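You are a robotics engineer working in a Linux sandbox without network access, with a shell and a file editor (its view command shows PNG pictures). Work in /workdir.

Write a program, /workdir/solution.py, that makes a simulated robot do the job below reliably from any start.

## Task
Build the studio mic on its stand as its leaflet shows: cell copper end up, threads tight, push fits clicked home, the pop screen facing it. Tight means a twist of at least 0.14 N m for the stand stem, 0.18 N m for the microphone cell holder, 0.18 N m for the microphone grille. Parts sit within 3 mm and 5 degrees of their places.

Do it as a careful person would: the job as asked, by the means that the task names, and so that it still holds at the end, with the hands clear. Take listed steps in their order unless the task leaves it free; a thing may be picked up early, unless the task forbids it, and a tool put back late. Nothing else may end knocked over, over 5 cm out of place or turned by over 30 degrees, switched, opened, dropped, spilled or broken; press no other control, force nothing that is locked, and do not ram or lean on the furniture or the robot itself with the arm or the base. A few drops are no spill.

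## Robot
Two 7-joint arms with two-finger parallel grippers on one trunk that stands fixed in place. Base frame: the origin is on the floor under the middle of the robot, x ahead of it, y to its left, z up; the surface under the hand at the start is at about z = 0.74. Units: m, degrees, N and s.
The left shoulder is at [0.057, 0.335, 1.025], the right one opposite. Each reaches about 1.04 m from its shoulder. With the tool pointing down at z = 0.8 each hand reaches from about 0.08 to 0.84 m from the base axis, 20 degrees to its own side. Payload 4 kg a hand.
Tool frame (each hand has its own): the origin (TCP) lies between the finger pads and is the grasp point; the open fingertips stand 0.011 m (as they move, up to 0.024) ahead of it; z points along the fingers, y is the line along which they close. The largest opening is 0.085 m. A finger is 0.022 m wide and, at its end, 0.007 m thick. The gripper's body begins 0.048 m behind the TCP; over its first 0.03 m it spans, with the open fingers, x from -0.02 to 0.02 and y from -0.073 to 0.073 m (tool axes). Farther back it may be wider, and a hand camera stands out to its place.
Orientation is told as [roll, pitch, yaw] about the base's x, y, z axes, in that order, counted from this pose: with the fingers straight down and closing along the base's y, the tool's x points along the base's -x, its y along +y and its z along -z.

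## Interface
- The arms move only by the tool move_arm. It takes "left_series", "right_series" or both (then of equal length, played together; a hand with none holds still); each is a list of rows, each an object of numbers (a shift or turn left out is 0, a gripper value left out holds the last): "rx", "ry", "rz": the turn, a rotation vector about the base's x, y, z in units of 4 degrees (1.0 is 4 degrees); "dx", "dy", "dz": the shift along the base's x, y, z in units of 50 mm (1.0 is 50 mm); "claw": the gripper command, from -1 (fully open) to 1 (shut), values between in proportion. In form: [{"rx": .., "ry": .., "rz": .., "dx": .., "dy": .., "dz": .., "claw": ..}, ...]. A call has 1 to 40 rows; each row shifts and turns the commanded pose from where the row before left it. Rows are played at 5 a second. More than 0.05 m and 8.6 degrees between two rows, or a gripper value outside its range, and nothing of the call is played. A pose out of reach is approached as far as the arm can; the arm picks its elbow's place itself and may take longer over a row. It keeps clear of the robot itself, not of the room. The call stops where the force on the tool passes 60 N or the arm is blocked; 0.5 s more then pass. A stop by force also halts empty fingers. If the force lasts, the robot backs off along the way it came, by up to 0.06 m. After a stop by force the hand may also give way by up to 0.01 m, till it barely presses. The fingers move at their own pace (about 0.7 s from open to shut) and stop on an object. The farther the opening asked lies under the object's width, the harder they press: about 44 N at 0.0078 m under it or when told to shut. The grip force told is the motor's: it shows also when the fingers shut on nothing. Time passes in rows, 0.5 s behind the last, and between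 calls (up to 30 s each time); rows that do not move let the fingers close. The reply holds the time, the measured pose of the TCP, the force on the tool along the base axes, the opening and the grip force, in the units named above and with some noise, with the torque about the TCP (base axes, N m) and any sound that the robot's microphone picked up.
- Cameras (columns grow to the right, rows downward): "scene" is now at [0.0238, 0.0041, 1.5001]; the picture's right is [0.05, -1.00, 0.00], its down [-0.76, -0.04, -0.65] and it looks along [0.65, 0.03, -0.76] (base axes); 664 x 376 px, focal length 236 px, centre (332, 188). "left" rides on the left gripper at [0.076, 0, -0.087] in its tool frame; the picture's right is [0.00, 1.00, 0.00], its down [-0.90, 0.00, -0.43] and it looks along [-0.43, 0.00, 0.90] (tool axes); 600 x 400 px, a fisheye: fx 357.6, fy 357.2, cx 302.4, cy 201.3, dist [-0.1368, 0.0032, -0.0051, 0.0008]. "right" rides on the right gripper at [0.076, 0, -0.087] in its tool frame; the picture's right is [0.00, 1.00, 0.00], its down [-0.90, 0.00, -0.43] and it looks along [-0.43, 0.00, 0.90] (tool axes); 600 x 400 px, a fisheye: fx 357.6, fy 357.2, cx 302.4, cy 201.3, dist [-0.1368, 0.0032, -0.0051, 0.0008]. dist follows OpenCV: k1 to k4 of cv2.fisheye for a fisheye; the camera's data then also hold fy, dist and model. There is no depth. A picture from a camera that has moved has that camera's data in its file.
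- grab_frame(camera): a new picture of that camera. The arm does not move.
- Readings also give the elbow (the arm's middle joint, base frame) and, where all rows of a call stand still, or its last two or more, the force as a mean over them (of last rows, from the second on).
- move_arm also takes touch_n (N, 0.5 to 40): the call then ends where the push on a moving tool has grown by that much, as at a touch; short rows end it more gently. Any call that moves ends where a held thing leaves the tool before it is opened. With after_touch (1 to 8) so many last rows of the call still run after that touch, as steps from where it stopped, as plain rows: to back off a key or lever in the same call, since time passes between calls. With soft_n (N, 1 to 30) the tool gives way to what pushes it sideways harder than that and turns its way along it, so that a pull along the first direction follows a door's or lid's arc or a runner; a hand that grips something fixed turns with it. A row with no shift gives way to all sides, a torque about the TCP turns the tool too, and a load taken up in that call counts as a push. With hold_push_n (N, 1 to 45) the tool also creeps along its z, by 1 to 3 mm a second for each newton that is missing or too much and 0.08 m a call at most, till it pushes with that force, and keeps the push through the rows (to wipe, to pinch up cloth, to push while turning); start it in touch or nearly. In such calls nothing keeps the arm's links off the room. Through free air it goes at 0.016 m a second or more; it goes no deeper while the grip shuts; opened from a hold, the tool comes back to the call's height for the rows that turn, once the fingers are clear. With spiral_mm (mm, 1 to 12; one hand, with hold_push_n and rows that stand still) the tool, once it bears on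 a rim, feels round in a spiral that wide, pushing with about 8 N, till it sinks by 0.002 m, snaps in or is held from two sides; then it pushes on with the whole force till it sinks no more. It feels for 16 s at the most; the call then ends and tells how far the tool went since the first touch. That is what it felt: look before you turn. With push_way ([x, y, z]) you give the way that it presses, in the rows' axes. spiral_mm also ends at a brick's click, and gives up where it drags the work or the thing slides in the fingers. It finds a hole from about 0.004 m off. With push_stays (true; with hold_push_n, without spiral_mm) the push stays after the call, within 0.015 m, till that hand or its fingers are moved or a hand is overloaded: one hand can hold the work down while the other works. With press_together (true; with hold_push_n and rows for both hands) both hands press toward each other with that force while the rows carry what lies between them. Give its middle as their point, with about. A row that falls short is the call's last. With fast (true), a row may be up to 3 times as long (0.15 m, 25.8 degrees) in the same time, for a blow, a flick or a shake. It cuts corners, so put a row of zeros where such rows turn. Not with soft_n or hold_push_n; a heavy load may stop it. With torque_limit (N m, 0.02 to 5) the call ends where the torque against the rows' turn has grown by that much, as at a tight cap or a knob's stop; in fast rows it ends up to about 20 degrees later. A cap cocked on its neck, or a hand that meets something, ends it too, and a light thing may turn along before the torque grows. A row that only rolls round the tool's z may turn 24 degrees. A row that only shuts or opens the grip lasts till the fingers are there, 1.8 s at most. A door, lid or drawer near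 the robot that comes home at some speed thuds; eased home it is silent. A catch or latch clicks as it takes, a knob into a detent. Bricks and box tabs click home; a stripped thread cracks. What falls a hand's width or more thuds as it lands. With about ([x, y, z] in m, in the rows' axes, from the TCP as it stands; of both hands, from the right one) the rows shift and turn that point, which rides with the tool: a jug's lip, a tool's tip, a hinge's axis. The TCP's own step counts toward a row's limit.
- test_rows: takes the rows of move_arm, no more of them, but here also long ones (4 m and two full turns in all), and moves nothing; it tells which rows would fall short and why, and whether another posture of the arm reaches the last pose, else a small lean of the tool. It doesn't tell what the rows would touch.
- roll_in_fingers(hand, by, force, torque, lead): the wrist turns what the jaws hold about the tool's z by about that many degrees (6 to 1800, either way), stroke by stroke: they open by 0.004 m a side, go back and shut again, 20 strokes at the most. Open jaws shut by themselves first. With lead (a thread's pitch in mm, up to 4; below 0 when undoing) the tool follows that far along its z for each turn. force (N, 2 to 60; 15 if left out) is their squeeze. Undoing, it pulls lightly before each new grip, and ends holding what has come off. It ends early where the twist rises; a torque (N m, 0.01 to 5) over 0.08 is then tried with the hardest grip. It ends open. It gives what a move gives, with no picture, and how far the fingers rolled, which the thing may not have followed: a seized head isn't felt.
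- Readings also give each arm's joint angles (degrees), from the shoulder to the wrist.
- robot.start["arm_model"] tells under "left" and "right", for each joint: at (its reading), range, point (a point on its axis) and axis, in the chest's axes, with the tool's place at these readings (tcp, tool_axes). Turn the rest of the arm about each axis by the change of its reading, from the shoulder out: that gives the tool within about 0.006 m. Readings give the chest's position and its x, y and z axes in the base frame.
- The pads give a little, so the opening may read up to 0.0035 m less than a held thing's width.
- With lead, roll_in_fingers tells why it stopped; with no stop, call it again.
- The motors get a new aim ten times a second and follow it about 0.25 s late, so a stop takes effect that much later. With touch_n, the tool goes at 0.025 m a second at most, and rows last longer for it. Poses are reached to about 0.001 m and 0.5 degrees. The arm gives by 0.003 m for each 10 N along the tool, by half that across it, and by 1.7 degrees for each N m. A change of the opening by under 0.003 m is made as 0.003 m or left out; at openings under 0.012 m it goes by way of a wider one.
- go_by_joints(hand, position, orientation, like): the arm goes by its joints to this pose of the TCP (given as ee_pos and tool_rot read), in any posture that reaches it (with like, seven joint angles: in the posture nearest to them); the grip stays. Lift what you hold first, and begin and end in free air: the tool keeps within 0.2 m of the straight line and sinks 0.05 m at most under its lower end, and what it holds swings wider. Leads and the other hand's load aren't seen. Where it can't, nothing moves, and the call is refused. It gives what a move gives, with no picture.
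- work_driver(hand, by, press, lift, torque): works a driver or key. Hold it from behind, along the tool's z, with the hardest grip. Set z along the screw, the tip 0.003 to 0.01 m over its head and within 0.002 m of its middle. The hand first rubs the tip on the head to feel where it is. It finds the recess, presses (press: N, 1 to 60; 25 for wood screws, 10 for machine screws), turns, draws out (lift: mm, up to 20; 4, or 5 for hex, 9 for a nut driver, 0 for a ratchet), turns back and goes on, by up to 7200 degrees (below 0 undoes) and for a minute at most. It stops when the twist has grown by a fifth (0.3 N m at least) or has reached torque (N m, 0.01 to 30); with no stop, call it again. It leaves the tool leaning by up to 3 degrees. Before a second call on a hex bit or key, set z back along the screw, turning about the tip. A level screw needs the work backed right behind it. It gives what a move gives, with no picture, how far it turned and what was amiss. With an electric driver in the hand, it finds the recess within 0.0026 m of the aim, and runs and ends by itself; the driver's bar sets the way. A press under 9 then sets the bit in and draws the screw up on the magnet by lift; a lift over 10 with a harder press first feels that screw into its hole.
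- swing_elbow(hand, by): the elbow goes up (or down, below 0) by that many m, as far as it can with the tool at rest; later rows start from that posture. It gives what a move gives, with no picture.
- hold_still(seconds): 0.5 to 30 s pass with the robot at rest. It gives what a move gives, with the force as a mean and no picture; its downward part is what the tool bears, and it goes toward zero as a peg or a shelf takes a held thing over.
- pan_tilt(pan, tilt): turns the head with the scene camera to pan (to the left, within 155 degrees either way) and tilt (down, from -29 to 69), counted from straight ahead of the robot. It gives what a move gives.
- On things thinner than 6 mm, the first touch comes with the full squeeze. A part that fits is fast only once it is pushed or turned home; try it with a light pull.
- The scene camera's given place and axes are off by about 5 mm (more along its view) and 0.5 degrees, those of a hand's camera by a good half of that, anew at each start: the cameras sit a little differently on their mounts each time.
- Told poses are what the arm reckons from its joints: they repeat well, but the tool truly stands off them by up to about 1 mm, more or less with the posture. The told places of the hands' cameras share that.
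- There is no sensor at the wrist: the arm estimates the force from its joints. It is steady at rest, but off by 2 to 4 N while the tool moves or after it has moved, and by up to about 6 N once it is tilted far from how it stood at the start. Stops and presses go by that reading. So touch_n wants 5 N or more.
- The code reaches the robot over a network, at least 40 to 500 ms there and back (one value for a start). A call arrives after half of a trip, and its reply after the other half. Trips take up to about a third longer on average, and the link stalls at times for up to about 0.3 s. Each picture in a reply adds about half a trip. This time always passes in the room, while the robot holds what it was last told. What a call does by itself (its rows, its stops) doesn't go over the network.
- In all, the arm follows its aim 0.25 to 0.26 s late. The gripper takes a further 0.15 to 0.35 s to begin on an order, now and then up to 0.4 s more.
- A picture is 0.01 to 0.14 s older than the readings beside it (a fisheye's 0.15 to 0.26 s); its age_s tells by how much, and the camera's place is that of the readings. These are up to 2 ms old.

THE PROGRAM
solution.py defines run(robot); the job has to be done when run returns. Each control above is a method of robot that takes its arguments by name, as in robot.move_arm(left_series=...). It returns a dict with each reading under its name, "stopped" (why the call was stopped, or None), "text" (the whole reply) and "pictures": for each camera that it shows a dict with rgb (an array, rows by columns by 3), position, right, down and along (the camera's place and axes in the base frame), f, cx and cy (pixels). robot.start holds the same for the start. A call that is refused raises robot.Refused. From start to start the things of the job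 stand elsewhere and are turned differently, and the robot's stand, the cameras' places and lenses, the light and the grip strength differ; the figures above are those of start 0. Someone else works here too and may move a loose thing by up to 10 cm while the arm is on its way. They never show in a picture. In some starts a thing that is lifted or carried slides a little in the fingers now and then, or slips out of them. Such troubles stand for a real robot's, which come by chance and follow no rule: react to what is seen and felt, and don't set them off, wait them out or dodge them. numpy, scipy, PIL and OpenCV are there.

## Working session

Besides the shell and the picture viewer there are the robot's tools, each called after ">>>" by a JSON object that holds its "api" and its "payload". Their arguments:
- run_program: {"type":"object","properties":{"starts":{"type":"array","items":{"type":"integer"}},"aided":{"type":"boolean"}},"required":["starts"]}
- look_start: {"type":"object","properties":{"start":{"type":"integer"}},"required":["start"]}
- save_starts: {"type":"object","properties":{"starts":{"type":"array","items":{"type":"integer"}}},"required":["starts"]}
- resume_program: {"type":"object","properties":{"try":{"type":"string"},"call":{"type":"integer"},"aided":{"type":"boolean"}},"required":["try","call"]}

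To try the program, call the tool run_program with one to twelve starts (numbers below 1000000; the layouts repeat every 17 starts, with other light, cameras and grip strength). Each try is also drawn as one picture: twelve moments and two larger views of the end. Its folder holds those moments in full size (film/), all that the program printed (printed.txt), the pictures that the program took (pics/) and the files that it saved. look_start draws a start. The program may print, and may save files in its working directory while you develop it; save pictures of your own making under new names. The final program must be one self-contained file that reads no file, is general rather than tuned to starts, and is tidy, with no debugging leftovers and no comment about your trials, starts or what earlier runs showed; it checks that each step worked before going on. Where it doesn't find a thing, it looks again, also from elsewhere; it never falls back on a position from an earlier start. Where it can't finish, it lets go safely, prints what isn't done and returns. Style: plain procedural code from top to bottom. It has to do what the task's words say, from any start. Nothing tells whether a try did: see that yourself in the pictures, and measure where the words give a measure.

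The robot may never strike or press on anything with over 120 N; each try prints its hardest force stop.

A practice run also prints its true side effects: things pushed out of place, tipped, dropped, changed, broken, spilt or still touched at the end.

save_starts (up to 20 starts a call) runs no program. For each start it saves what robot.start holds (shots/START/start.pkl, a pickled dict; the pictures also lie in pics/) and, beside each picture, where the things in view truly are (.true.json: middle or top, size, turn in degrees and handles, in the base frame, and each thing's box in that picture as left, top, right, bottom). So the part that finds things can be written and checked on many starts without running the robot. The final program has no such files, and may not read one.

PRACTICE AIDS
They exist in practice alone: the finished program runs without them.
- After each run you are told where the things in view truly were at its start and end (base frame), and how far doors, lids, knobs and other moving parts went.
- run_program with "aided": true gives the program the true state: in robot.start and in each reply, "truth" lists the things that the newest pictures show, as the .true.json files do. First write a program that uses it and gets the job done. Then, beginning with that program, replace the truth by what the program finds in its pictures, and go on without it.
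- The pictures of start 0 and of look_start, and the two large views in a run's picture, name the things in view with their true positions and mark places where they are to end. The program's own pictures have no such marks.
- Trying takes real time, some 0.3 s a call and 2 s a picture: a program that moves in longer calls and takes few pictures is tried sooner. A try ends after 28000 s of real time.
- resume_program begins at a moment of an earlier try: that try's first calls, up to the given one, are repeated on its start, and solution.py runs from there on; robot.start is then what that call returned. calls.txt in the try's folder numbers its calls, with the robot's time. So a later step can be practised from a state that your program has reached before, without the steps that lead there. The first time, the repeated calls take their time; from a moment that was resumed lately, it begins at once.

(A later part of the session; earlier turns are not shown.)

View /workdir/v/a.png

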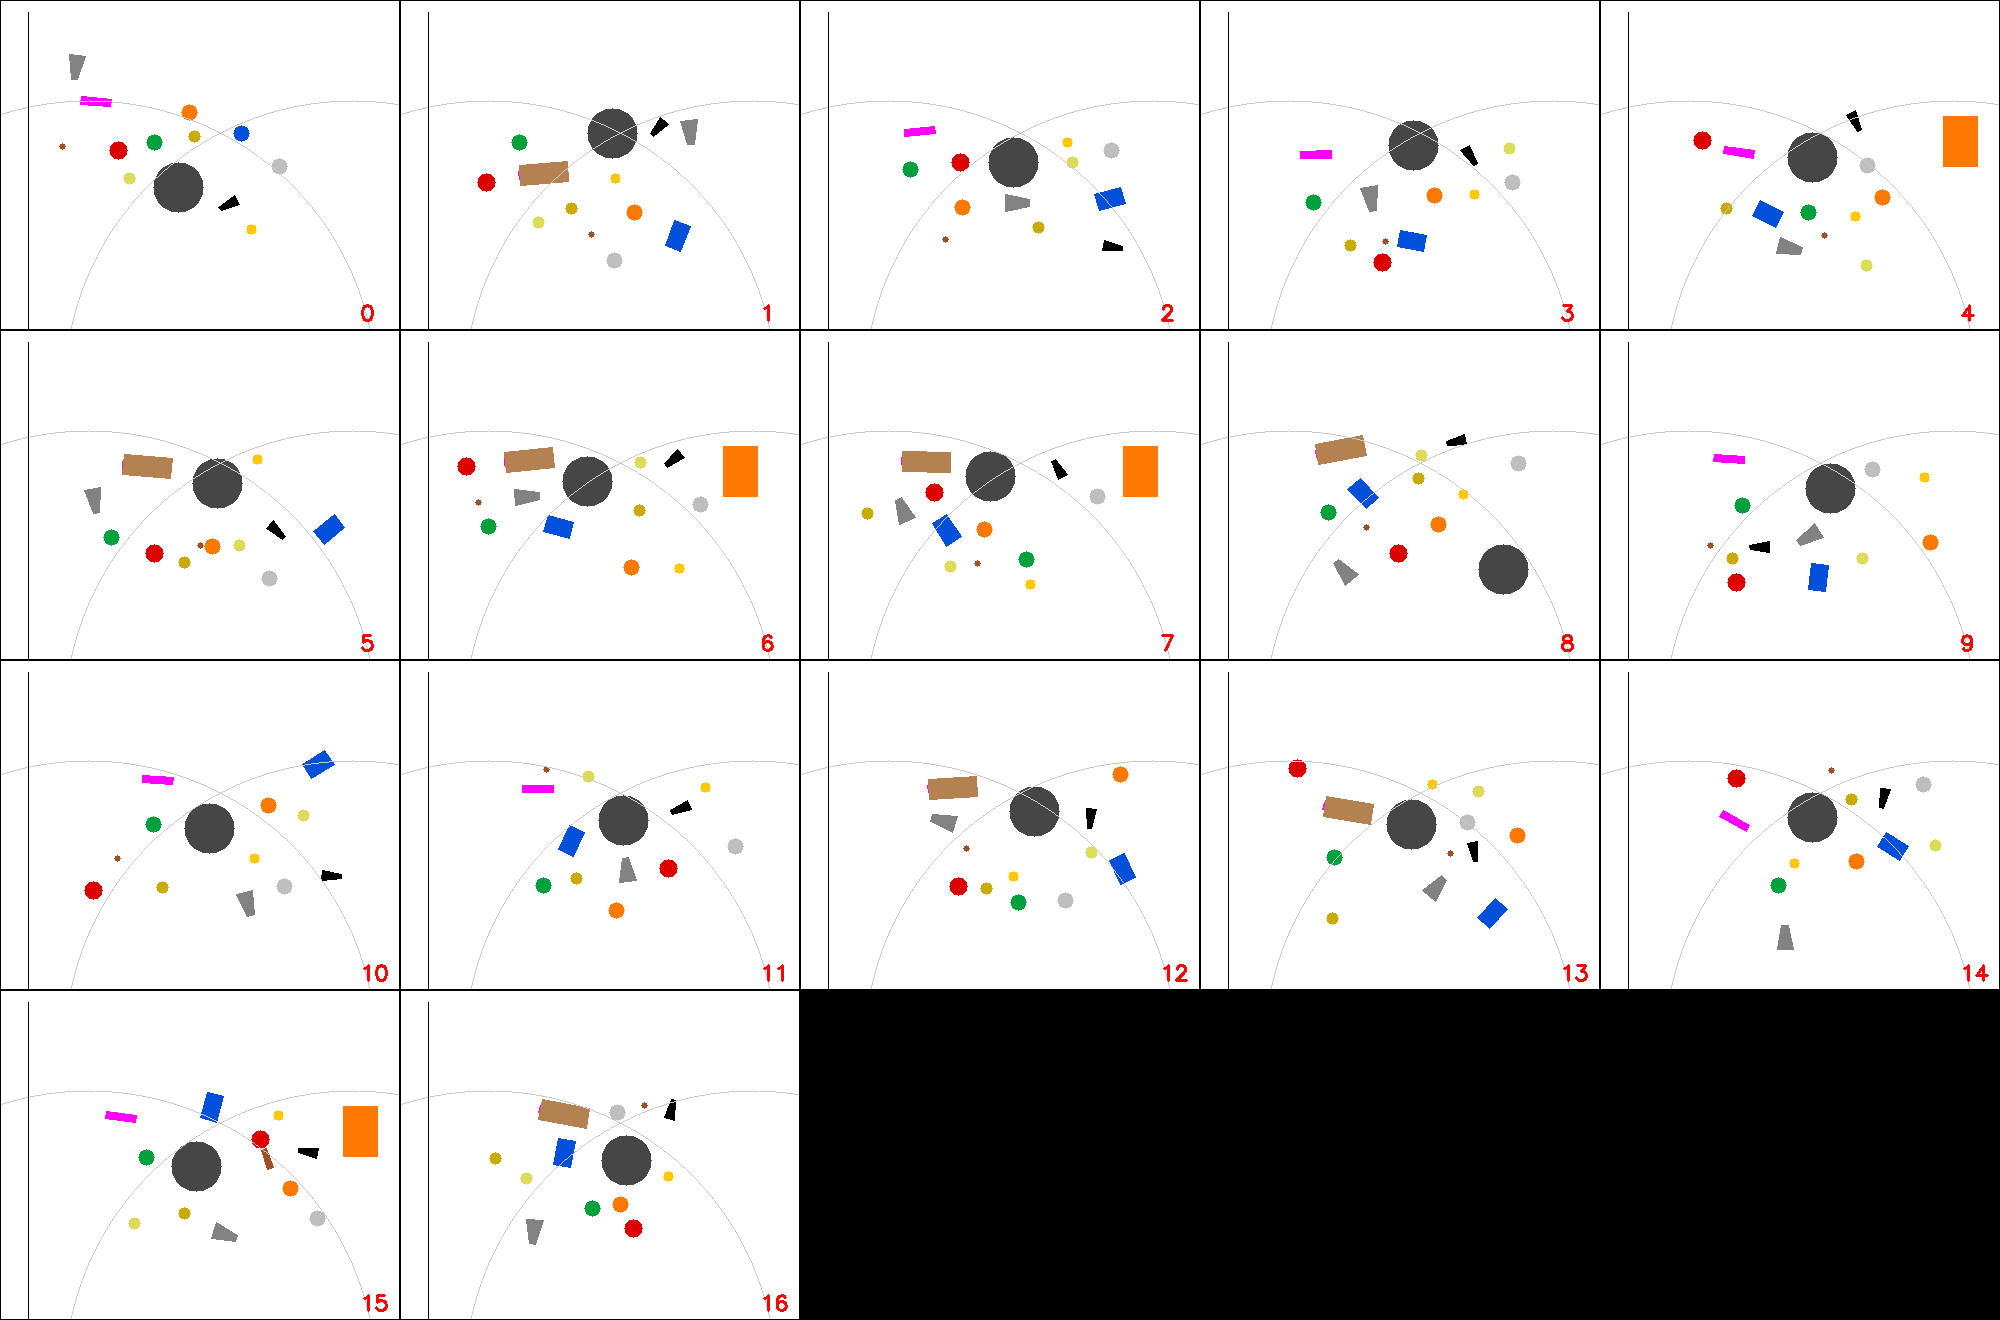

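```bash
cd /workdir; python - <<'E'
import pickle,numpy as np
for s in (0,1,1000):
    st=pickle.load(open('shots/%d/start.pkl'%s,'rb'))
    if s==0:
        print([k for k in st]); print(st['arm_model']['left']); print({k:v for k,v in st['pictures']['left'].items() if k!='rgb'})
for s in list(range(20))+[32,34,1000,1001,50003]:
    st=pickle.load(open('shots/%d/start.pkl'%s,'rb'))
    print(s,st['chest position'][2],np.round(st['left_ee_pos'],2),np.round(st['left_tool_rot']),st['left_joint angles'][6],st['left_elbow'][1],np.round(st['right_ee_pos'],2),np.round(st['right_tool_rot']),st['right_joint angles'][6])
f=open('runs/026_start26/all.pkl','rb')
for i in range(105):
    n,name,kw,r,p=pickle.load(f)
    for x in r.get('truth') or []:
        if 'leaflet' in x['name']: L=x
print(L)
E
```

```text
['stopped', 'text', 'time_s', 'left_ee_pos', 'left_tool_rot', 'left_wrist_force', 'left_moment', 'left_gripper_width', 'left_grip_force', 'left_joint angles', 'left_elbow', 'right_ee_pos', 'right_tool_rot', 'right_wrist_force', 'right_moment', 'right_gripper_width', 'right_grip_force', 'right_joint angles', 'right_elbow', 'chest position', 'chest axes', 'head pan, tilt', 'pictures', 'arm_model']
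{'at': [-29.11, 12.06, -37.27, 88.82, 7.29, 81.75, 171.34], 'range': [[-175.0, 175.0], [-126.0, 126.0], [-175.0, 175.0], [2.0, 145.0], [-175.0, 175.0], [-117.0, 117.0], [-175.0, 175.0]], 'point': [[0.06, 0.33, -0.1284], [0.0574, 0.3347, 0.0], [0.0927, 0.3617, 0.2057], [0.1303, 0.3768, 0.4123], [0.3333, 0.3396, 0.3826], [0.4369, 0.3237, 0.3671], [0.4364, 0.3234, 0.1997]], 'axis': [[0.0, 0.0, -1.0], [-0.4866, 0.8736, 0.0], [0.1826, 0.1017, 0.9779], [0.1303, 0.9834, -0.1266], [0.9781, -0.1484, -0.1462], [0.1498, 0.9887, -0.001], [-0.0029, -0.0006, -1.0]], 'slides': [False, False, False, False, False, False, False], 'tcp': [0.436, 0.3233, 0.0576], 'tool_axes': [[-1.0, -0.0008, 0.0029], [-0.0008, 1.0, -0.0006], [-0.0029, -0.0006, -1.0]]}
{'position': array([0.3588, 0.3237, 1.1695]), 'right': array([ 4.e-04,  1.e+00, -1.e-04]), 'down': array([ 9.035e-01, -3.000e-04,  4.286e-01]), 'along': array([ 4.286e-01, -2.000e-04, -9.035e-01]), 'f': 357.6, 'cx': 302.4, 'cy': 201.3, 'fy': 357.2, 'dist': array([-0.1368,  0.0032, -0.0051,  0.0008]), 'model': 'fisheye', 'age_s': 0.223}
0 1.0249 [0.44 0.32 1.08] [0. 0. 0.] 171.3 0.3772 [ 0.38 -0.01  1.08] [0. 0. 0.] 135.4
1 1.025 [0.4  0.23 1.11] [ 0. -0.  0.] 159.5 0.346 [ 0.36 -0.11  1.15] [ 0. -0. -0.] 142.2
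2 1.0249 [0.4  0.22 1.13] [0. 0. 0.] 159.0 0.3359 [ 0.44 -0.12  1.11] [-0.  0. -0.] 143.1
3 1.025 [0.42 0.2  1.15] [-0.  0.  0.] 155.1 0.3369 [ 0.45 -0.1   1.05] [0. 0. 0.] 138.8
4 1.0249 [0.43 0.17 1.08] [0. 0. 0.] 146.5 0.3451 [ 0.5  -0.22  1.05] [-0.  0.  0.] 148.3
5 1.0247 [0.42 0.2  1.11] [ 0. -0.  0.] 154.3 0.3361 [ 0.45 -0.12  1.12] [ 0. -0.  0.] 142.1
6 1.0249 [0.47 0.39 1.06] [ 0. -0.  0.] -149.4 0.233 [ 0.45 -0.11  1.07] [0. 0. 0.] 141.9
7 1.0248 [0.46 0.28 1.06] [0. 0. 0.] 160.6 0.389 [ 0.45 -0.09  1.06] [0. 0. 0.] 141.5
8 1.0248 [0.48 0.26 1.07] [-0. -0.  0.] 153.0 0.4041 [ 0.41 -0.21  1.12] [0. 0. 0.] 137.8
9 1.0247 [0.44 0.37 1.15] [0. 0. 0.] -158.6 0.266 [ 0.37 -0.07  1.15] [0. 0. 0.] 140.0
10 1.0248 [0.45 0.3  1.1 ] [ 0.  0. -0.] -159.5 0.1989 [ 0.43 -0.17  1.14] [ 0. -0.  0.] 149.0
11 1.0248 [0.41 0.21 1.1 ] [0. 0. 0.] 157.8 0.337 [ 0.44 -0.13  1.09] [ 0. -0.  0.] 143.0
12 1.0248 [0.47 0.26 1.08] [0. 0. 0.] 164.8 0.352 [ 0.44 -0.14  1.1 ] [0. 0. 0.] 144.8
13 1.0248 [0.49 0.23 1.06] [-0.  0.  0.] 145.1 0.413 [ 0.44 -0.12  1.12] [0. 0. 0.] 144.2
14 1.0246 [0.42 0.19 1.1 ] [-0. -0.  0.] 148.9 0.3612 [ 0.49 -0.24  1.07] [0. 0. 0.] 150.1
15 1.0248 [0.4  0.23 1.14] [0. 0. 0.] 141.7 0.425 [ 0.5  -0.22  1.06] [0. 0. 0.] 144.2
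16 1.0248 [0.43 0.17 1.08] [0. 0. 0.] 135.8 0.392 [ 0.42 -0.19  1.13] [ 0. -0.  0.] 149.0
17 1.0249 [0.5  0.46 1.06] [0. 0. 0.] -151.6 0.3168 [ 0.37 -0.05  1.09] [-0.  0.  0.] 136.2
18 1.0247 [0.46 0.29 1.06] [0. 0. 0.] 170.5 0.3469 [ 0.37 -0.07  1.14] [0. 0. 0.] 139.5
19 1.0248 [0.45 0.31 1.12] [0. 0. 0.] -161.3 0.215 [ 0.44 -0.14  1.06] [ 0.  0. -0.] 141.7
32 1.0249 [0.41 0.21 1.14] [0. 0. 0.] 159.6 0.3251 [ 0.43 -0.16  1.07] [ 0. -0.  0.] 146.6
34 1.0249 [0.43 0.33 1.07] [0. 0. 0.] 147.1 0.5089 [ 0.45 -0.1   1.12] [0. 0. 0.] 143.3
1000 1.0247 [0.43 0.16 1.08] [ 0.  0. -0.] 145.9 0.339 [ 0.44 -0.13  1.06] [0. 0. 0.] 139.6
1001 1.025 [0.39 0.24 1.12] [0. 0. 0.] 163.9 0.3358 [ 0.43 -0.16  1.1 ] [0. 0. 0.] 144.0
50003 1.0249 [0.46 0.29 1.09] [0. 0. 0.] 168.3 0.355 [ 0.45 -0.1   1.05] [0. 0. 0.] 138.9
{'name': 'microphone leaflet', 'centre': [0.856, 0.008, 0.873], 'size': [0.42, 0.193, 0.265], 'yaw': -89.0, 'tilt': 0, 'foot_top_z': [0.74, 1.005]}
```

```bash
cd /workdir; ls; ls dev runs; cat dev/lib0.py
```

```text
dev
pics
runs
shots
solution.py
start0
tile.py
tr.py
v
dev:
e1.py
e10.py
e11.py
e12.py
e13.py
e14.py
e15.py
e2.py
e3.py
e4.py
e5.py
e6.py
e7.py
e8.py
e9.py
geo.py
lib0.py
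log.py
maps.py
vis0.py

runs:
002_start0
003_start9
004_start0
004_start9
006_start9
007_start9
008_start9
009_start9
010_start9
011_start9
012_start9
013_start9
014_start9
015_start9
016_start9
017_start9
018_start9
019_start9
020_start9
021_start9
022_start9
023_start9
024_start9
025_start26
025_start43
026_start26
027_start26
028_start26
029_start26
030_start26
031_start26
import numpy as np, cv2, pickle, time
from scipy.spatial.transform import Rotation as Rot
R0=np.diag([-1.,1.,-1.])
S={}
def rpy(r): return Rot.from_euler('xyz',r,degrees=True).as_matrix()@R0
def to_rpy(R): return Rot.from_matrix(R@R0).as_euler('xyz',degrees=True)
def upd(r):
    S['r']=r; return r
def pose(h):
    r=S['r']; return np.array(r[h+'_ee_pos']),rpy(r[h+'_tool_rot'])
def rows_to(p0,R0_,p1,R1,step=0.04,ang=8.0,claw=None):
    d=np.array(p1)-p0; rv=Rot.from_matrix(R1@R0_.T).as_rotvec(degrees=True)
    n=int(max(1,np.ceil(np.linalg.norm(d)/step),np.ceil(np.linalg.norm(rv)/ang)))
    row=dict(dx=d[0]/n/.05,dy=d[1]/n/.05,dz=d[2]/n/.05,rx=rv[0]/n/4,ry=rv[1]/n/4,rz=rv[2]/n/4)
    row={k:float(v) for k,v in row.items()}
    if claw is not None: row['claw']=claw
    return [dict(row) for _ in range(n)]
def go(h,p,R=None,step=0.04,claw=None,**kw):
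    p0,Rc=pose(h)
    rows=rows_to(p0,Rc,p,Rc if R is None else R,step,claw=claw)
    for i in range(0,len(rows),40):
        r=upd(S['robot'].move_arm(**{h+'_series':rows[i:i+40]},**kw))
        if r['stopped']: print('stopped',r['stopped']); break
    return r
def snap(cam,name):
    r=S['robot'].grab_frame(camera=cam)
    p=r['pictures'][cam]
    cv2.imwrite(name+'.png',p['rgb'][:,:,::-1])
    pickle.dump((p,{k:v for k,v in r.items() if k!='pictures'}),open(name+'.pkl','wb'))
    return p
def look_pose(cam,target,yaw=0):
    d=np.array(target,float)-cam; d/=np.linalg.norm(d)
    right=np.array([-np.sin(np.radians(yaw)),np.cos(np.radians(yaw)),0]); right-=d*(right@d); right/=np.linalg.norm(right)
    down=np.cross(d,right)
    C=np.array([[0,1,0],[-.9026,0,-.4305],[-.4305,0,.9026]]).T
    R=np.array([right,down,d]).T@C.T
    return cam-R@np.array([.076,0,-.087]),R
T={}
def tru(r):
    for x in r.get('truth') or []: T[x['name'].split()[-1]]=x
def brief(tag,h,r=None):
    r=r or S['r']
    std=('time_s','left_','right_','chest','head','left joints','right joints')
    extra=[l for l in r['text'].splitlines() if not l.startswith(std)]
    print(tag,'t',r['time_s'],'p',r[h+'_ee_pos'],r[h+'_tool_rot'],'F',r[h+'_wrist_force'],'M',r[h+'_moment'],'w',r[h+'_gripper_width'],r[h+'_grip_force'],'|',r['stopped'],extra)
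def claw(w): return float(np.clip(1-2*w/0.085,-1,1))
def grip(h,w): return upd(S['robot'].move_arm(**{h+'_series':[{'claw':claw(w)}]}))
def rel(h,d,**kw):
    p,R=pose(h); return go(h,p+d,R,**kw)
SH={'left':np.array([.06,.33,1.025]),'right':np.array([.06,-.33,1.025])}
UP=np.array([0,0,1.])
def wrap(a): return (a+180)%360-180
def rotz(a): return Rot.from_euler('z',a,degrees=True).as_matrix()
def split(R):
    ax=np.cross(-UP,R[:,2]); s=np.linalg.norm(ax); lean=ax/max(s,1e-9)*np.degrees(np.arctan2(s,-R[2,2]))
    V=Rot.from_rotvec(-lean,degrees=True).as_matrix()@R
    return lean,np.degrees(np.arctan2(V[1,0],V[0,0]))
def join(lean,head): return Rot.from_rotvec(lean,degrees=True).as_matrix()@rotz(head)@np.diag([1.,-1,-1])
def down(head): return join(np.zeros(3),head)
def az(h,p): d=p-SH[h]; return np.degrees(np.arctan2(d[1],d[0]))
def mv(h,p,R=None,step=0.04,**kw):
    p=np.array(p,float); p0,Ra=pose(h); R=Ra if R is None else R
    l0,h0=split(Ra); l1,h1=split(R)
    j7=S['r'][h+'_joint angles'][6]*(1 if h=='right' else -1)
    h0=az(h,p0)+j7+wrap(h0-az(h,p0)-j7); h1=az(h,p)+wrap(h1-az(h,p))
    if abs(wrap(h1-h0))<3: h1=h0+wrap(h1-h0)
    n=int(np.ceil(max(.01,np.linalg.norm(p-p0)/step,(abs(h1-h0)+np.linalg.norm(l1-l0))/8.3)))
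    rows=[]
    for i in range(n):
        f=(i+1)/n; Rb=join(l0+(l1-l0)*f,h0+(h1-h0)*f)
        rows+=rows_to(p0,Ra,p0+(p-p0)/n,Rb,1,20); Ra=Rb
    for i in range(0,n,40):
        r=upd(S['robot'].move_arm(**{h+'_series':rows[i:i+40]},**kw))
        if r['stopped']: break
    return r
def shift(h,d,step=0.04,**kw):
    return upd(S['robot'].move_arm(**{h+'_series':rows_to(np.zeros(3),np.eye(3),np.array(d,float),np.eye(3),step)},**kw))
def brief(tag,h,r=None):
    r=r or S['r']
    std=('time_s','left_','right_','chest','head','left joints','right joints')
    extra=[l.replace("; the commanded pose now lies on the row's line, as far along as the tool got",'') for l in r['text'].splitlines() if not l.startswith(std)]
    print(tag,r['time_s'],r[h+'_ee_pos'],r[h+'_tool_rot'],'F',r[h+'_wrist_force'],'Mz',r[h+'_moment'][2],'w',r[h+'_gripper_width'],r[h+'_grip_force'],*extra)
def jt(h): print('   q',np.round(S['r'][h+'_joint angles']).astype(int),S['r'][h+'_elbow'])
def tip(w): return 0.0235-0.0125*(max(w-0.02,0)/0.065)**2.2
def tt(n):
    tru(S['robot'].grab_frame(camera='scene')); print('   truth',n,T[n]['centre'],T[n]['yaw'],T[n]['tilt'],T[n]['foot_top_z'])
def unit(v): return v/np.linalg.norm(v)
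def ik(h,p,R,sw=0):
    s=1 if h=='right' else -1; w=p-R[:,2]*0.3096-SH[h]; d=np.linalg.norm(w); L1,L2=.4208,.3143
    if d>L1+L2-.002: return None,None
    e=w/d; a=(L1*L1-L2*L2+d*d)/2/d; top=unit(UP-e*e[2]); side=np.cross(top,e)*s
    E=e*a+np.sqrt(L1*L1-a*a)*(top*np.cos(np.radians(sw))+side*np.sin(np.radians(sw)))
    u=E/L1; f=(w-E)/L2; n=unit(np.cross(u,f))
    A=Rot.from_matrix(np.c_[np.cross(n,u),n,u]).as_euler('ZYZ',degrees=True)
    B=Rot.from_matrix(np.c_[np.cross(n,f),n,f].T@R@rotz(180)).as_euler('ZYZ',degrees=True)
    return np.array([s*A[0],A[1],-s*A[2],np.degrees(np.arccos(u@f)),-s*B[0],B[1],-s*B[2]]),E+SH[h]
def swivel(h):
    p,R=pose(h); s=1 if h=='right' else -1; e=unit(p-R[:,2]*0.3096-SH[h]); top=unit(UP-e*e[2]); side=np.cross(top,e)*s
    E=np.array(S['r'][h+'_elbow'])-SH[h]; return np.degrees(np.arctan2(E@side,E@top))
def jt(h): print('   q',np.round(S['r'][h+'_joint angles']).astype(int),'elbow y',S['r'][h+'_elbow'][1],'sw %.0f'%swivel(h))
def upright(h,n,gz,spot,hd,w,th=35):
    c=np.array(T[n]['centre']); yw=T[n]['yaw']+(S.get('flip',90) if n=='sleeve' else 0); a=rotz(yw)[:,0]; L=T[n]['size'][2]
    g=c+a*(gz-L/2); k=tip(w)-0.008
    R=join(np.cross(UP,a)*th,yw); p=g-R[:,2]*k
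    mv(h,p+[0,0,0.12],R); grip(h,w+0.025)
    mv(h,p,R); grip(h,0); brief('grip',h); snap(h,'inhand_'+n)
    shift(h,[0,0,0.1])
    spot=np.array(spot); u=rotz(hd)[:,0]
    R2=join(-np.cross(UP,u)*(90-th),hd); p2=spot+[0,0,gz]-R2[:,2]*k
    
    p0,Ra=pose(h); l0,h0=split(Ra); l1,h1=split(R2); h0=az(h,p0)+wrap(h0-az(h,p0))
    for f in np.linspace(.125,1,8): mv(h,p0+(p2+[0,0,.1]-p0)*f,join(l0+(l1-l0)*f,h0+(h1-h0)*f))
    jt(h)
    mv(h,p2+[0,0,0.008],R2); shift(h,[0,0,-0.014],step=0.002,touch_n=5); brief('put',h)
    grip(h,w+0.03); shift(h,[0,0,0.1]); tt(n)
def take(h,n,gz,w,hd):
    c=np.array(T[n]['centre']); p=np.array([c[0],c[1],0.74+gz+tip(w)])
    mv(h,p+[0,0,0.08],down(hd-90)); grip(h,w+0.02); mv(h,p); grip(h,0); grip(h,w+0.012)
    mv(h,p,down(hd)); grip(h,0); brief('g2',h); snap(h,'held_'+n)
    shift(h,[0,0,0.08]); return p[2]

def park(h): mv(h,pose(h)[0]*[1,1,0]+[0,0,max(0.97,pose(h)[0][2])]); mv(h,[0.42,0.27 if h=='left' else -0.33,1.08],down(-60 if h=='left' else 60))
def place(h,n,z,top,hd,parent='base',push=None,spiral=None):
    b=np.array(T[parent]['centre'])+[0.0004,0,0]; q=np.array([b[0],b[1],z+top+0.005])
    p=pose(h)[0]; mv(h,[p[0],p[1],max(q[2]+0.01,p[2])])
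    mv(h,q+[0,0,0.01],down(hd)); mv(h,q,down(hd)); mv(h,q,down(hd)); brief(n+' above',h); snap(h,'above_'+n)
    shift(h,[0,0,-0.06],step=0.002,touch_n=5); brief('touch',h); print('   foot',round(pose(h)[0][2]-z,4)); tt(n)
    if push: upd(S['robot'].move_arm(**{h+'_series':[{}]*10},hold_push_n=push,**({'spiral_mm':spiral} if spiral else {}))); brief('push',h); tt(n)
def leave(h,n,w):
    grip(h,w+0.025); shift(h,[0,0,0.03]); snap(h,'after_'+n); tt(n)
def begin(robot):
    S['robot']=robot; upd(robot.hold_still(seconds=0.5)); tru(robot.grab_frame(camera='scene'))
def pull(h,n):
    shift(h,[0,0,0.009],step=0.0007,touch_n=6); brief('pull',h); tt(n)
def yaws():
    tru(S['robot'].grab_frame(camera='scene')); print([(n[:4],T[n]['yaw'],T[n]['foot_top_z'][0]) for n in ('grille','preamplifier','sleeve','holder','stem','base')])
def push(h,n,f):
    shift(h,[0,0,-0.04],step=0.001,touch_n=f); brief('push%d'%f,h); tt(n)

def sync(h):
    r=shift(h,[0,0,-0.004],step=0.001,touch_n=5)
def seat(h,n,z,want,f=6,sp=2):
    for i in range(3):
        if pose(h)[0][2]-z<want+0.0012: break
        upd(S['robot'].move_arm(**{h+'_series':[{}]*3},hold_push_n=f,spiral_mm=sp)); brief('spiral',h); print('   foot',round(pose(h)[0][2]-z,4))
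        if pose(h)[0][2]-z<want+0.0012: break
        shift(h,[0,0,-0.04],step=0.002,touch_n=5); print('   foot',round(pose(h)[0][2]-z,4))
def feel(h,top,w):
    b=np.array(T['base']['centre']); p=pose(h)[0]; mv(h,[p[0],p[1],0.74+top+0.035]); grip(h,w); mv(h,[b[0],b[1],0.74+top+0.03]); shift(h,[0,0,-0.02],step=0.001,touch_n=5); print('   top',round(pose(h)[0][2]-tip(w)-0.74,4))

def click(h,n,fs=(10,14,18,22,26,30,35,40)):
    for f in fs:
        shift(h,[0,0,-0.05],step=0.00125,touch_n=f)
        if 'snap' in S['r']['text']: break
    brief('click%d'%f,h); tt(n); shift(h,[0,0,.02])
def tch(h,d,f=5):
    shift(h,[0,0,-d],step=max(0.001,d/40),touch_n=f); return pose(h)[0][2]
def yaws():
    tru(S['robot'].grab_frame(camera='scene')); print([(n[:4],T[n]['yaw'],T[n]['foot_top_z'][0]) for n in ('grille','preamplifier','sleeve','holder','stem','base')])

def exact(h,p,R,n=6):
    for i in range(n):
        if np.linalg.norm((pose(h)[0]-p)[:2])<0.00025 and i: break
        mv(h,p,R)
def screw(h,n,t):
    for i in range(4):
        r=upd(S['robot'].roll_in_fingers(hand=h,by=1800,force=20,torque=t,lead=1.25))
        if 'rose' in r['text']: break
    brief('roll',h); tt(n)
def turn(h,a,step=1,**kw):
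    n=int(np.ceil(abs(a)/step)); return upd(S['robot'].move_arm(**{h+'_series':[{'rz':a/n/4}]*n+([{}]*3 if not kw else [])},**kw))
```

```bash
cd /workdir; cat dev/vis0.py; echo ------; cat dev/geo.py; echo ------; cat dev/log.py; echo -----; cat tr.py tile.py
```

```text
import numpy as np, cv2, pickle
from scipy.spatial.transform import Rotation as Rot
from scipy.optimize import least_squares
def mkview(p,mount=np.zeros(7)):
    A=np.array([p['right'],p['down'],p['along']]).T
    u,_,vt=np.linalg.svd(A); A=u@vt
    im=cv2.GaussianBlur(p['rgb'].astype(np.float32),(0,0),0.7)
    return dict(pos=np.array(p['position'],float),axes=A,f=np.array([p['f'],p.get('fy',p['f'])]),c=np.array([p['cx'],p['cy']]),dist=p.get('dist'),log=np.log(im+12),rgb=p['rgb'],mount=mount)
def cam(v,m=None):
    m=v['mount'] if m is None else m
    return v['pos']+v['axes']@m[:3]*1e-3, v['axes']@Rot.from_rotvec(m[3:6],degrees=True).as_matrix()
def project(v,P,m=None):
    m=v['mount'] if m is None else m
    o,A=cam(v,m); q=(P-o)@A
    r=np.hypot(q[...,0],q[...,1])+1e-12; th=np.arctan2(r,q[...,2]); k=v['dist']; t2=th*th
    td=np.tan(th) if k is None else th*(1+t2*(k[0]+t2*(k[1]+t2*(k[2]+t2*k[3]))))
    return q[...,:2]*(td/r)[...,None]*v['f']*(1+m[6]/100)+v['c']
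def frame(a):
    a=np.array(a,float); a/=np.linalg.norm(a)
    x=np.cross([0,1,0] if abs(a[2])>.9 else [0,0,1],a); x/=np.linalg.norm(x)
    return np.array([x,np.cross(a,x),a]).T
def hidden(rings,o,P,eps=0.4):
    d=o-P; d/=np.linalg.norm(d,axis=1)[:,None]
    t=np.r_[np.arange(0.5,10,0.5),np.arange(10,130,1.5)]
    Q=P[:,None]+d[:,None]*t[None,:,None]; r=np.hypot(Q[...,0],Q[...,1]); z=Q[...,2]
    h=np.zeros(len(P),bool)
    for z0,z1,ro,ri in rings: h|=((z>z0+eps*.5)&(z<z1-eps*.5)&(r<ro-eps)&((r>ri+eps)|(ri==0))).any(1)
    return h
def edge_pts(rings,o):
    P=[];T=[]
    for z0,z1,ro,ri in rings:
        for r in (ro,ri):
            if r==0: continue
            a=np.linspace(0,2*np.pi,48,endpoint=False)
            for z in (z0,z1):
                P.append(np.c_[r*np.cos(a),r*np.sin(a),a*0+z]); T.append(np.c_[-np.sin(a),np.cos(a),a*0])
        D=np.hypot(o[0],o[1]); a0=np.arctan2(o[1],o[0]); da=np.arccos(min(1,ro/D))
        for a in (a0+da,a0-da):
            z=z0+(z1-z0)*np.linspace(.1,.9,12)
            P.append(np.c_[z*0+ro*np.cos(a),z*0+ro*np.sin(a),z]); T.append(np.c_[z*0,z*0,z*0+(D>ro)])
    return np.vstack(P),np.vstack(T)
def search(v,uv,n,w):
    s=np.arange(-w-1,w+1.01,0.5)
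    q=(uv[:,None]+n[:,None]*s[None,:,None]).astype(np.float32)
    pr=cv2.remap(v['log'],q[...,0],q[...,1],cv2.INTER_CUBIC,borderMode=cv2.BORDER_REPLICATE)
    g=np.linalg.norm(pr[:,2:]-pr[:,:-2],axis=2); s=s[1:-1]
    pk=(g[:,1:-1]>=g[:,2:])&(g[:,1:-1]>g[:,:-2])
    sc=np.where(pk,g[:,1:-1]*np.exp(-.5*(s[1:-1]/w*1.3)**2),0); i=sc.argmax(1)+1; k=np.arange(len(i))
    a,b,c=g[k,i-1],g[k,i],g[k,i+1]
    return s[i]+0.5*np.clip(.5*(a-c)/np.minimum(a-2*b+c,-1e-6),-1,1), np.where(sc.max(1)>0,b,0)
------
import sys; sys.path.insert(0,'/workdir/dev'); sys.path.insert(0,'/workdir')
from vis0 import *
from tr import truth
T={k.split()[-1]:v for k,v in truth(9).items()}
M={'base':([62,18,20,60,3.7,31],lambda q:[(0,q[1],q[0],0),(q[1],q[2],q[3],0),(q[2],q[5],q[4],0)]),
'stem':([13,12,24,3.5,48,4.5],lambda q:[(0,q[1],q[0],q[5]),(q[1],q[2],q[0],0),(q[2],q[4],q[3],0)]),
'holder':([21,11,18,18,24,10.5,60,4.5,7.7],lambda q:[(0,q[1],q[0],q[7]),(q[1],q[2],q[0],0),(q[2],q[4],q[3],0),(q[4],q[6],q[5],q[8])]),
'preamplifier':([18,6,21,12,16.5,28,14.5,30,2.7,37],lambda q:[(0,q[1],q[0],0),(q[1],q[3],q[2],0),(q[3],q[5],q[4],0),(q[7]-.01,q[7],q[6],0),(q[7],q[9],q[8],0)]),
'capsule':([12,8,12.5,22],lambda q:[(0,q[1],q[0],0),(q[1],q[3],q[2],0)]),
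'grille':([21,6,42,47],lambda q:[(0,q[1],q[0],0),(q[1],q[2],q[0],0),(q[2],q[3],q[0],0)]),
'liner':([16,29],lambda q:[(0,q[1],q[0],0)]),
'sleeve':([21,66,18.5],lambda q:[(0,q[1],q[0],q[2])]),
'cell':([7.1,34,49],lambda q:[(0,q[1],q[0],0),(q[1],q[2],q[0],0)])}
V={n:[mkview(pickle.load(open(f'runs/004_start9/{n}_{j}.pkl','rb'))[0]) for j in range(4)] for n in M}
x0=[np.zeros(7)]; sig=[np.array([3,3,3,.3,.3,.3,.5])]; off={}
k=7
for n in M:
    off[n]=k; q=M[n][0]; x0.append(np.r_[0,0,0,0,q]); sig.append(np.r_[2,2,.5,2,np.ones(len(q))*1.5]); k+=4+len(q)
x0=np.concatenate(x0); sig=np.concatenate(sig); x=x0.copy()
def place(n,x):
    y=x[off[n]:off[n]+4+len(M[n][0])]; t=T[n]; yw=np.radians(t['yaw']+y[3])
    a=np.array([0,0,1.]) if t['tilt']==0 else np.array([np.cos(yw),np.sin(yw),0])
    if n=='sleeve': a=np.array([-np.sin(yw),np.cos(yw),0])
    return np.array(t['centre'])+y[:3]*1e-3-a*t['size'][2]/2,frame(a),M[n][1](y[4:])
for it,w in enumerate([10,7,5,3,2.5,2,2,2]):
    O=[]
    for n in M:
        c,F,rings=place(n,x)
        for v in V[n]:
            o=(cam(v,x[:7])[0]-c)@F*1e3; P,Tn=edge_pts(rings,o)
            uv=project(v,c+P@F.T*1e-3,x[:7]); t=project(v,c+(P+Tn*.1)@F.T*1e-3,x[:7])-uv
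            ok=~hidden(rings,o,P)&(np.abs(Tn).sum(1)>0)&(uv>10).all(1)&(uv<[590,390]).all(1)
            if ok.sum()<5: continue
            nn=np.c_[t[:,1],-t[:,0]][ok]; nn/=np.linalg.norm(nn,axis=1)[:,None]
            s,g=search(v,uv[ok],nn,w)
            O.append((n,v,ok,uv[ok]+nn*s[:,None],nn,np.clip((g-.05)/.15,0,1),uv[ok]))
    def res(x):
        R=[(x-x0)/sig*.5*(1 if it>2 else np.where(sig==1.5,30,1))]
        for n,v,ok,tg,nn,wt,_ in O:
            c,F,rings=place(n,x); o=(cam(v,x[:7])[0]-c)@F*1e3; P,_=edge_pts(rings,o)
            R.append(((project(v,c+P[ok]@F.T*1e-3,x[:7])-tg)*nn).sum(1)*wt)
        return np.concatenate(R)
    r0=res(x); J=np.array([(res(x+np.eye(len(x))[i]*.01)-r0)/.01 for i in range(len(x))]).T
    d=np.zeros(len(x))
    for _ in range(8):
        r=r0+J@d; W=1/(1+(r/(w/5))**2); W[:len(x)]=1
        d=-np.linalg.solve(J.T@(J*W[:,None]),J.T@(W*r0))
    x+=d; print(w,np.median(np.abs(r[len(x):][r0[len(x):]!=0])).round(3),x[:7].round(2))
for n in M: print(n,x[off[n]:off[n]+4].round(1),x[off[n]+4:off[n]+4+len(M[n][0])].round(1))
tiles={}
for n,v,ok,tg,nn,wt,uv in O:
    c=(uv.min(0)+uv.max(0))/2; h=(uv.max(0)-uv.min(0)).max()*.6; s=160/h
    im=cv2.warpAffine(v['rgb'][:,:,::-1].copy(),np.array([[s,0,160-s*c[0]],[0,s,160-s*c[1]]]),(320,320),flags=cv2.INTER_CUBIC)
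    for p in (uv-c)*s+160: cv2.circle(im,tuple(np.round(p).astype(int)),1,(0,0,255),-1)
    tiles[n]=tiles.get(n,[])+[im]
L=[tiles[n][-3] for n in M]+[tiles['holder'][-1]]
cv2.imwrite('v/a.png',np.vstack([np.hstack(L[:5]),np.hstack(L[5:])]))
------

class Logged:
    def __init__(s,r):
        s._r=r; s.start=r.start; s.Refused=r.Refused; s._f=open('log.txt','w'); s._n=0; s._all=[]
    def __getattr__(s,name):
        def f(**kw):
            try: r=getattr(s._r,name)(**kw)
            except s._r.Refused as e:
                s._f.write('REFUSED %s %s\n'%(name,e)); s._f.flush(); raise
            s._n+=1
            hs=[h for h in('left','right') if h+'_series' in kw or kw.get('hand')==h]
            std=('time_s','left_','right_','chest','head','left joints','right joints')
            extra=' / '.join(l.split('; the commanded')[0] for l in r['text'].splitlines() if not l.startswith(std))
            o='%d %s %s %s'%(s._n,r.get('time_s',''),name,' '.join('%s=%s'%(k,len(v) if k.endswith('series') else np.round(v,3).tolist() if not isinstance(v,(str,bool)) else v) for k,v in kw.items()))
            for h in hs:
                if h+'_ee_pos' in r: o+=' p%s r%s q%s ey%.2f F%s Mz%s w%s'%(r[h+'_ee_pos'],r[h+'_tool_rot'],np.round(r[h+'_joint angles']).astype(int).tolist(),r[h+'_elbow'][1],r[h+'_wrist_force'],r[h+'_moment'][2],r[h+'_gripper_width'])
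            s._f.write(o.replace(', ',',').replace('_series','')+(' | '+extra if name!='grab_frame' else '')+'\n'); s._f.flush()
            import pickle
            with open('all.pkl','ab') as g: pickle.dump((s._n,name,kw,{k:v for k,v in r.items() if k!='pictures'},{c:{k:v for k,v in p.items() if k!='rgb'} for c,p in r['pictures'].items()}),g)
            for c,p in r['pictures'].items(): cv2.imwrite('c%04d.png'%s._n,p['rgb'][:,:,::-1],[cv2.IMWRITE_PNG_COMPRESSION,1])
            return r
        return f
_run=run
def run(robot): _run(Logged(robot))
-----
import json,glob
def truth(s):
    T={}
    for f in glob.glob(f'shots/{s}/pics/*.true.json'):
        for t in json.load(open(f))['things']: T[t['name']]=t
    return T
if __name__=='__main__':
    A=[truth(s) for s in range(17)]
    names=sorted({n for T in A for n in T})
    for n in names:
        print(n,{tuple(T[n]['size']) for T in A if n in T}, {k for T in A if n in T for k in T[n]}-{'name','centre','size','yaw','tilt','foot_top_z','box'})
        print('  '+' | '.join(f"{s}:{T[n]['centre'][0]:.2f},{T[n]['centre'][1]:.2f},{T[n]['centre'][2]:.3f} y{T[n]['yaw']:.0f} t{T[n]['tilt']}" for s,T in enumerate(A) if n in T))
import sys,cv2,numpy as np
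cols=int(sys.argv[1]); sc=float(sys.argv[2])
L=[cv2.resize(cv2.imread(f),(int(600*sc),int(400*sc)),interpolation=cv2.INTER_AREA) for f in sys.argv[3:]]
for im,f in zip(L,sys.argv[3:]): cv2.putText(im,f.split('/')[-1][:-4],(3,14),0,.45,(0,0,255),1)
while len(L)%cols: L.append(L[0]*0)
cv2.imwrite('v/a.png',np.vstack([np.hstack(L[i:i+cols]) for i in range(0,len(L),cols)]))
```

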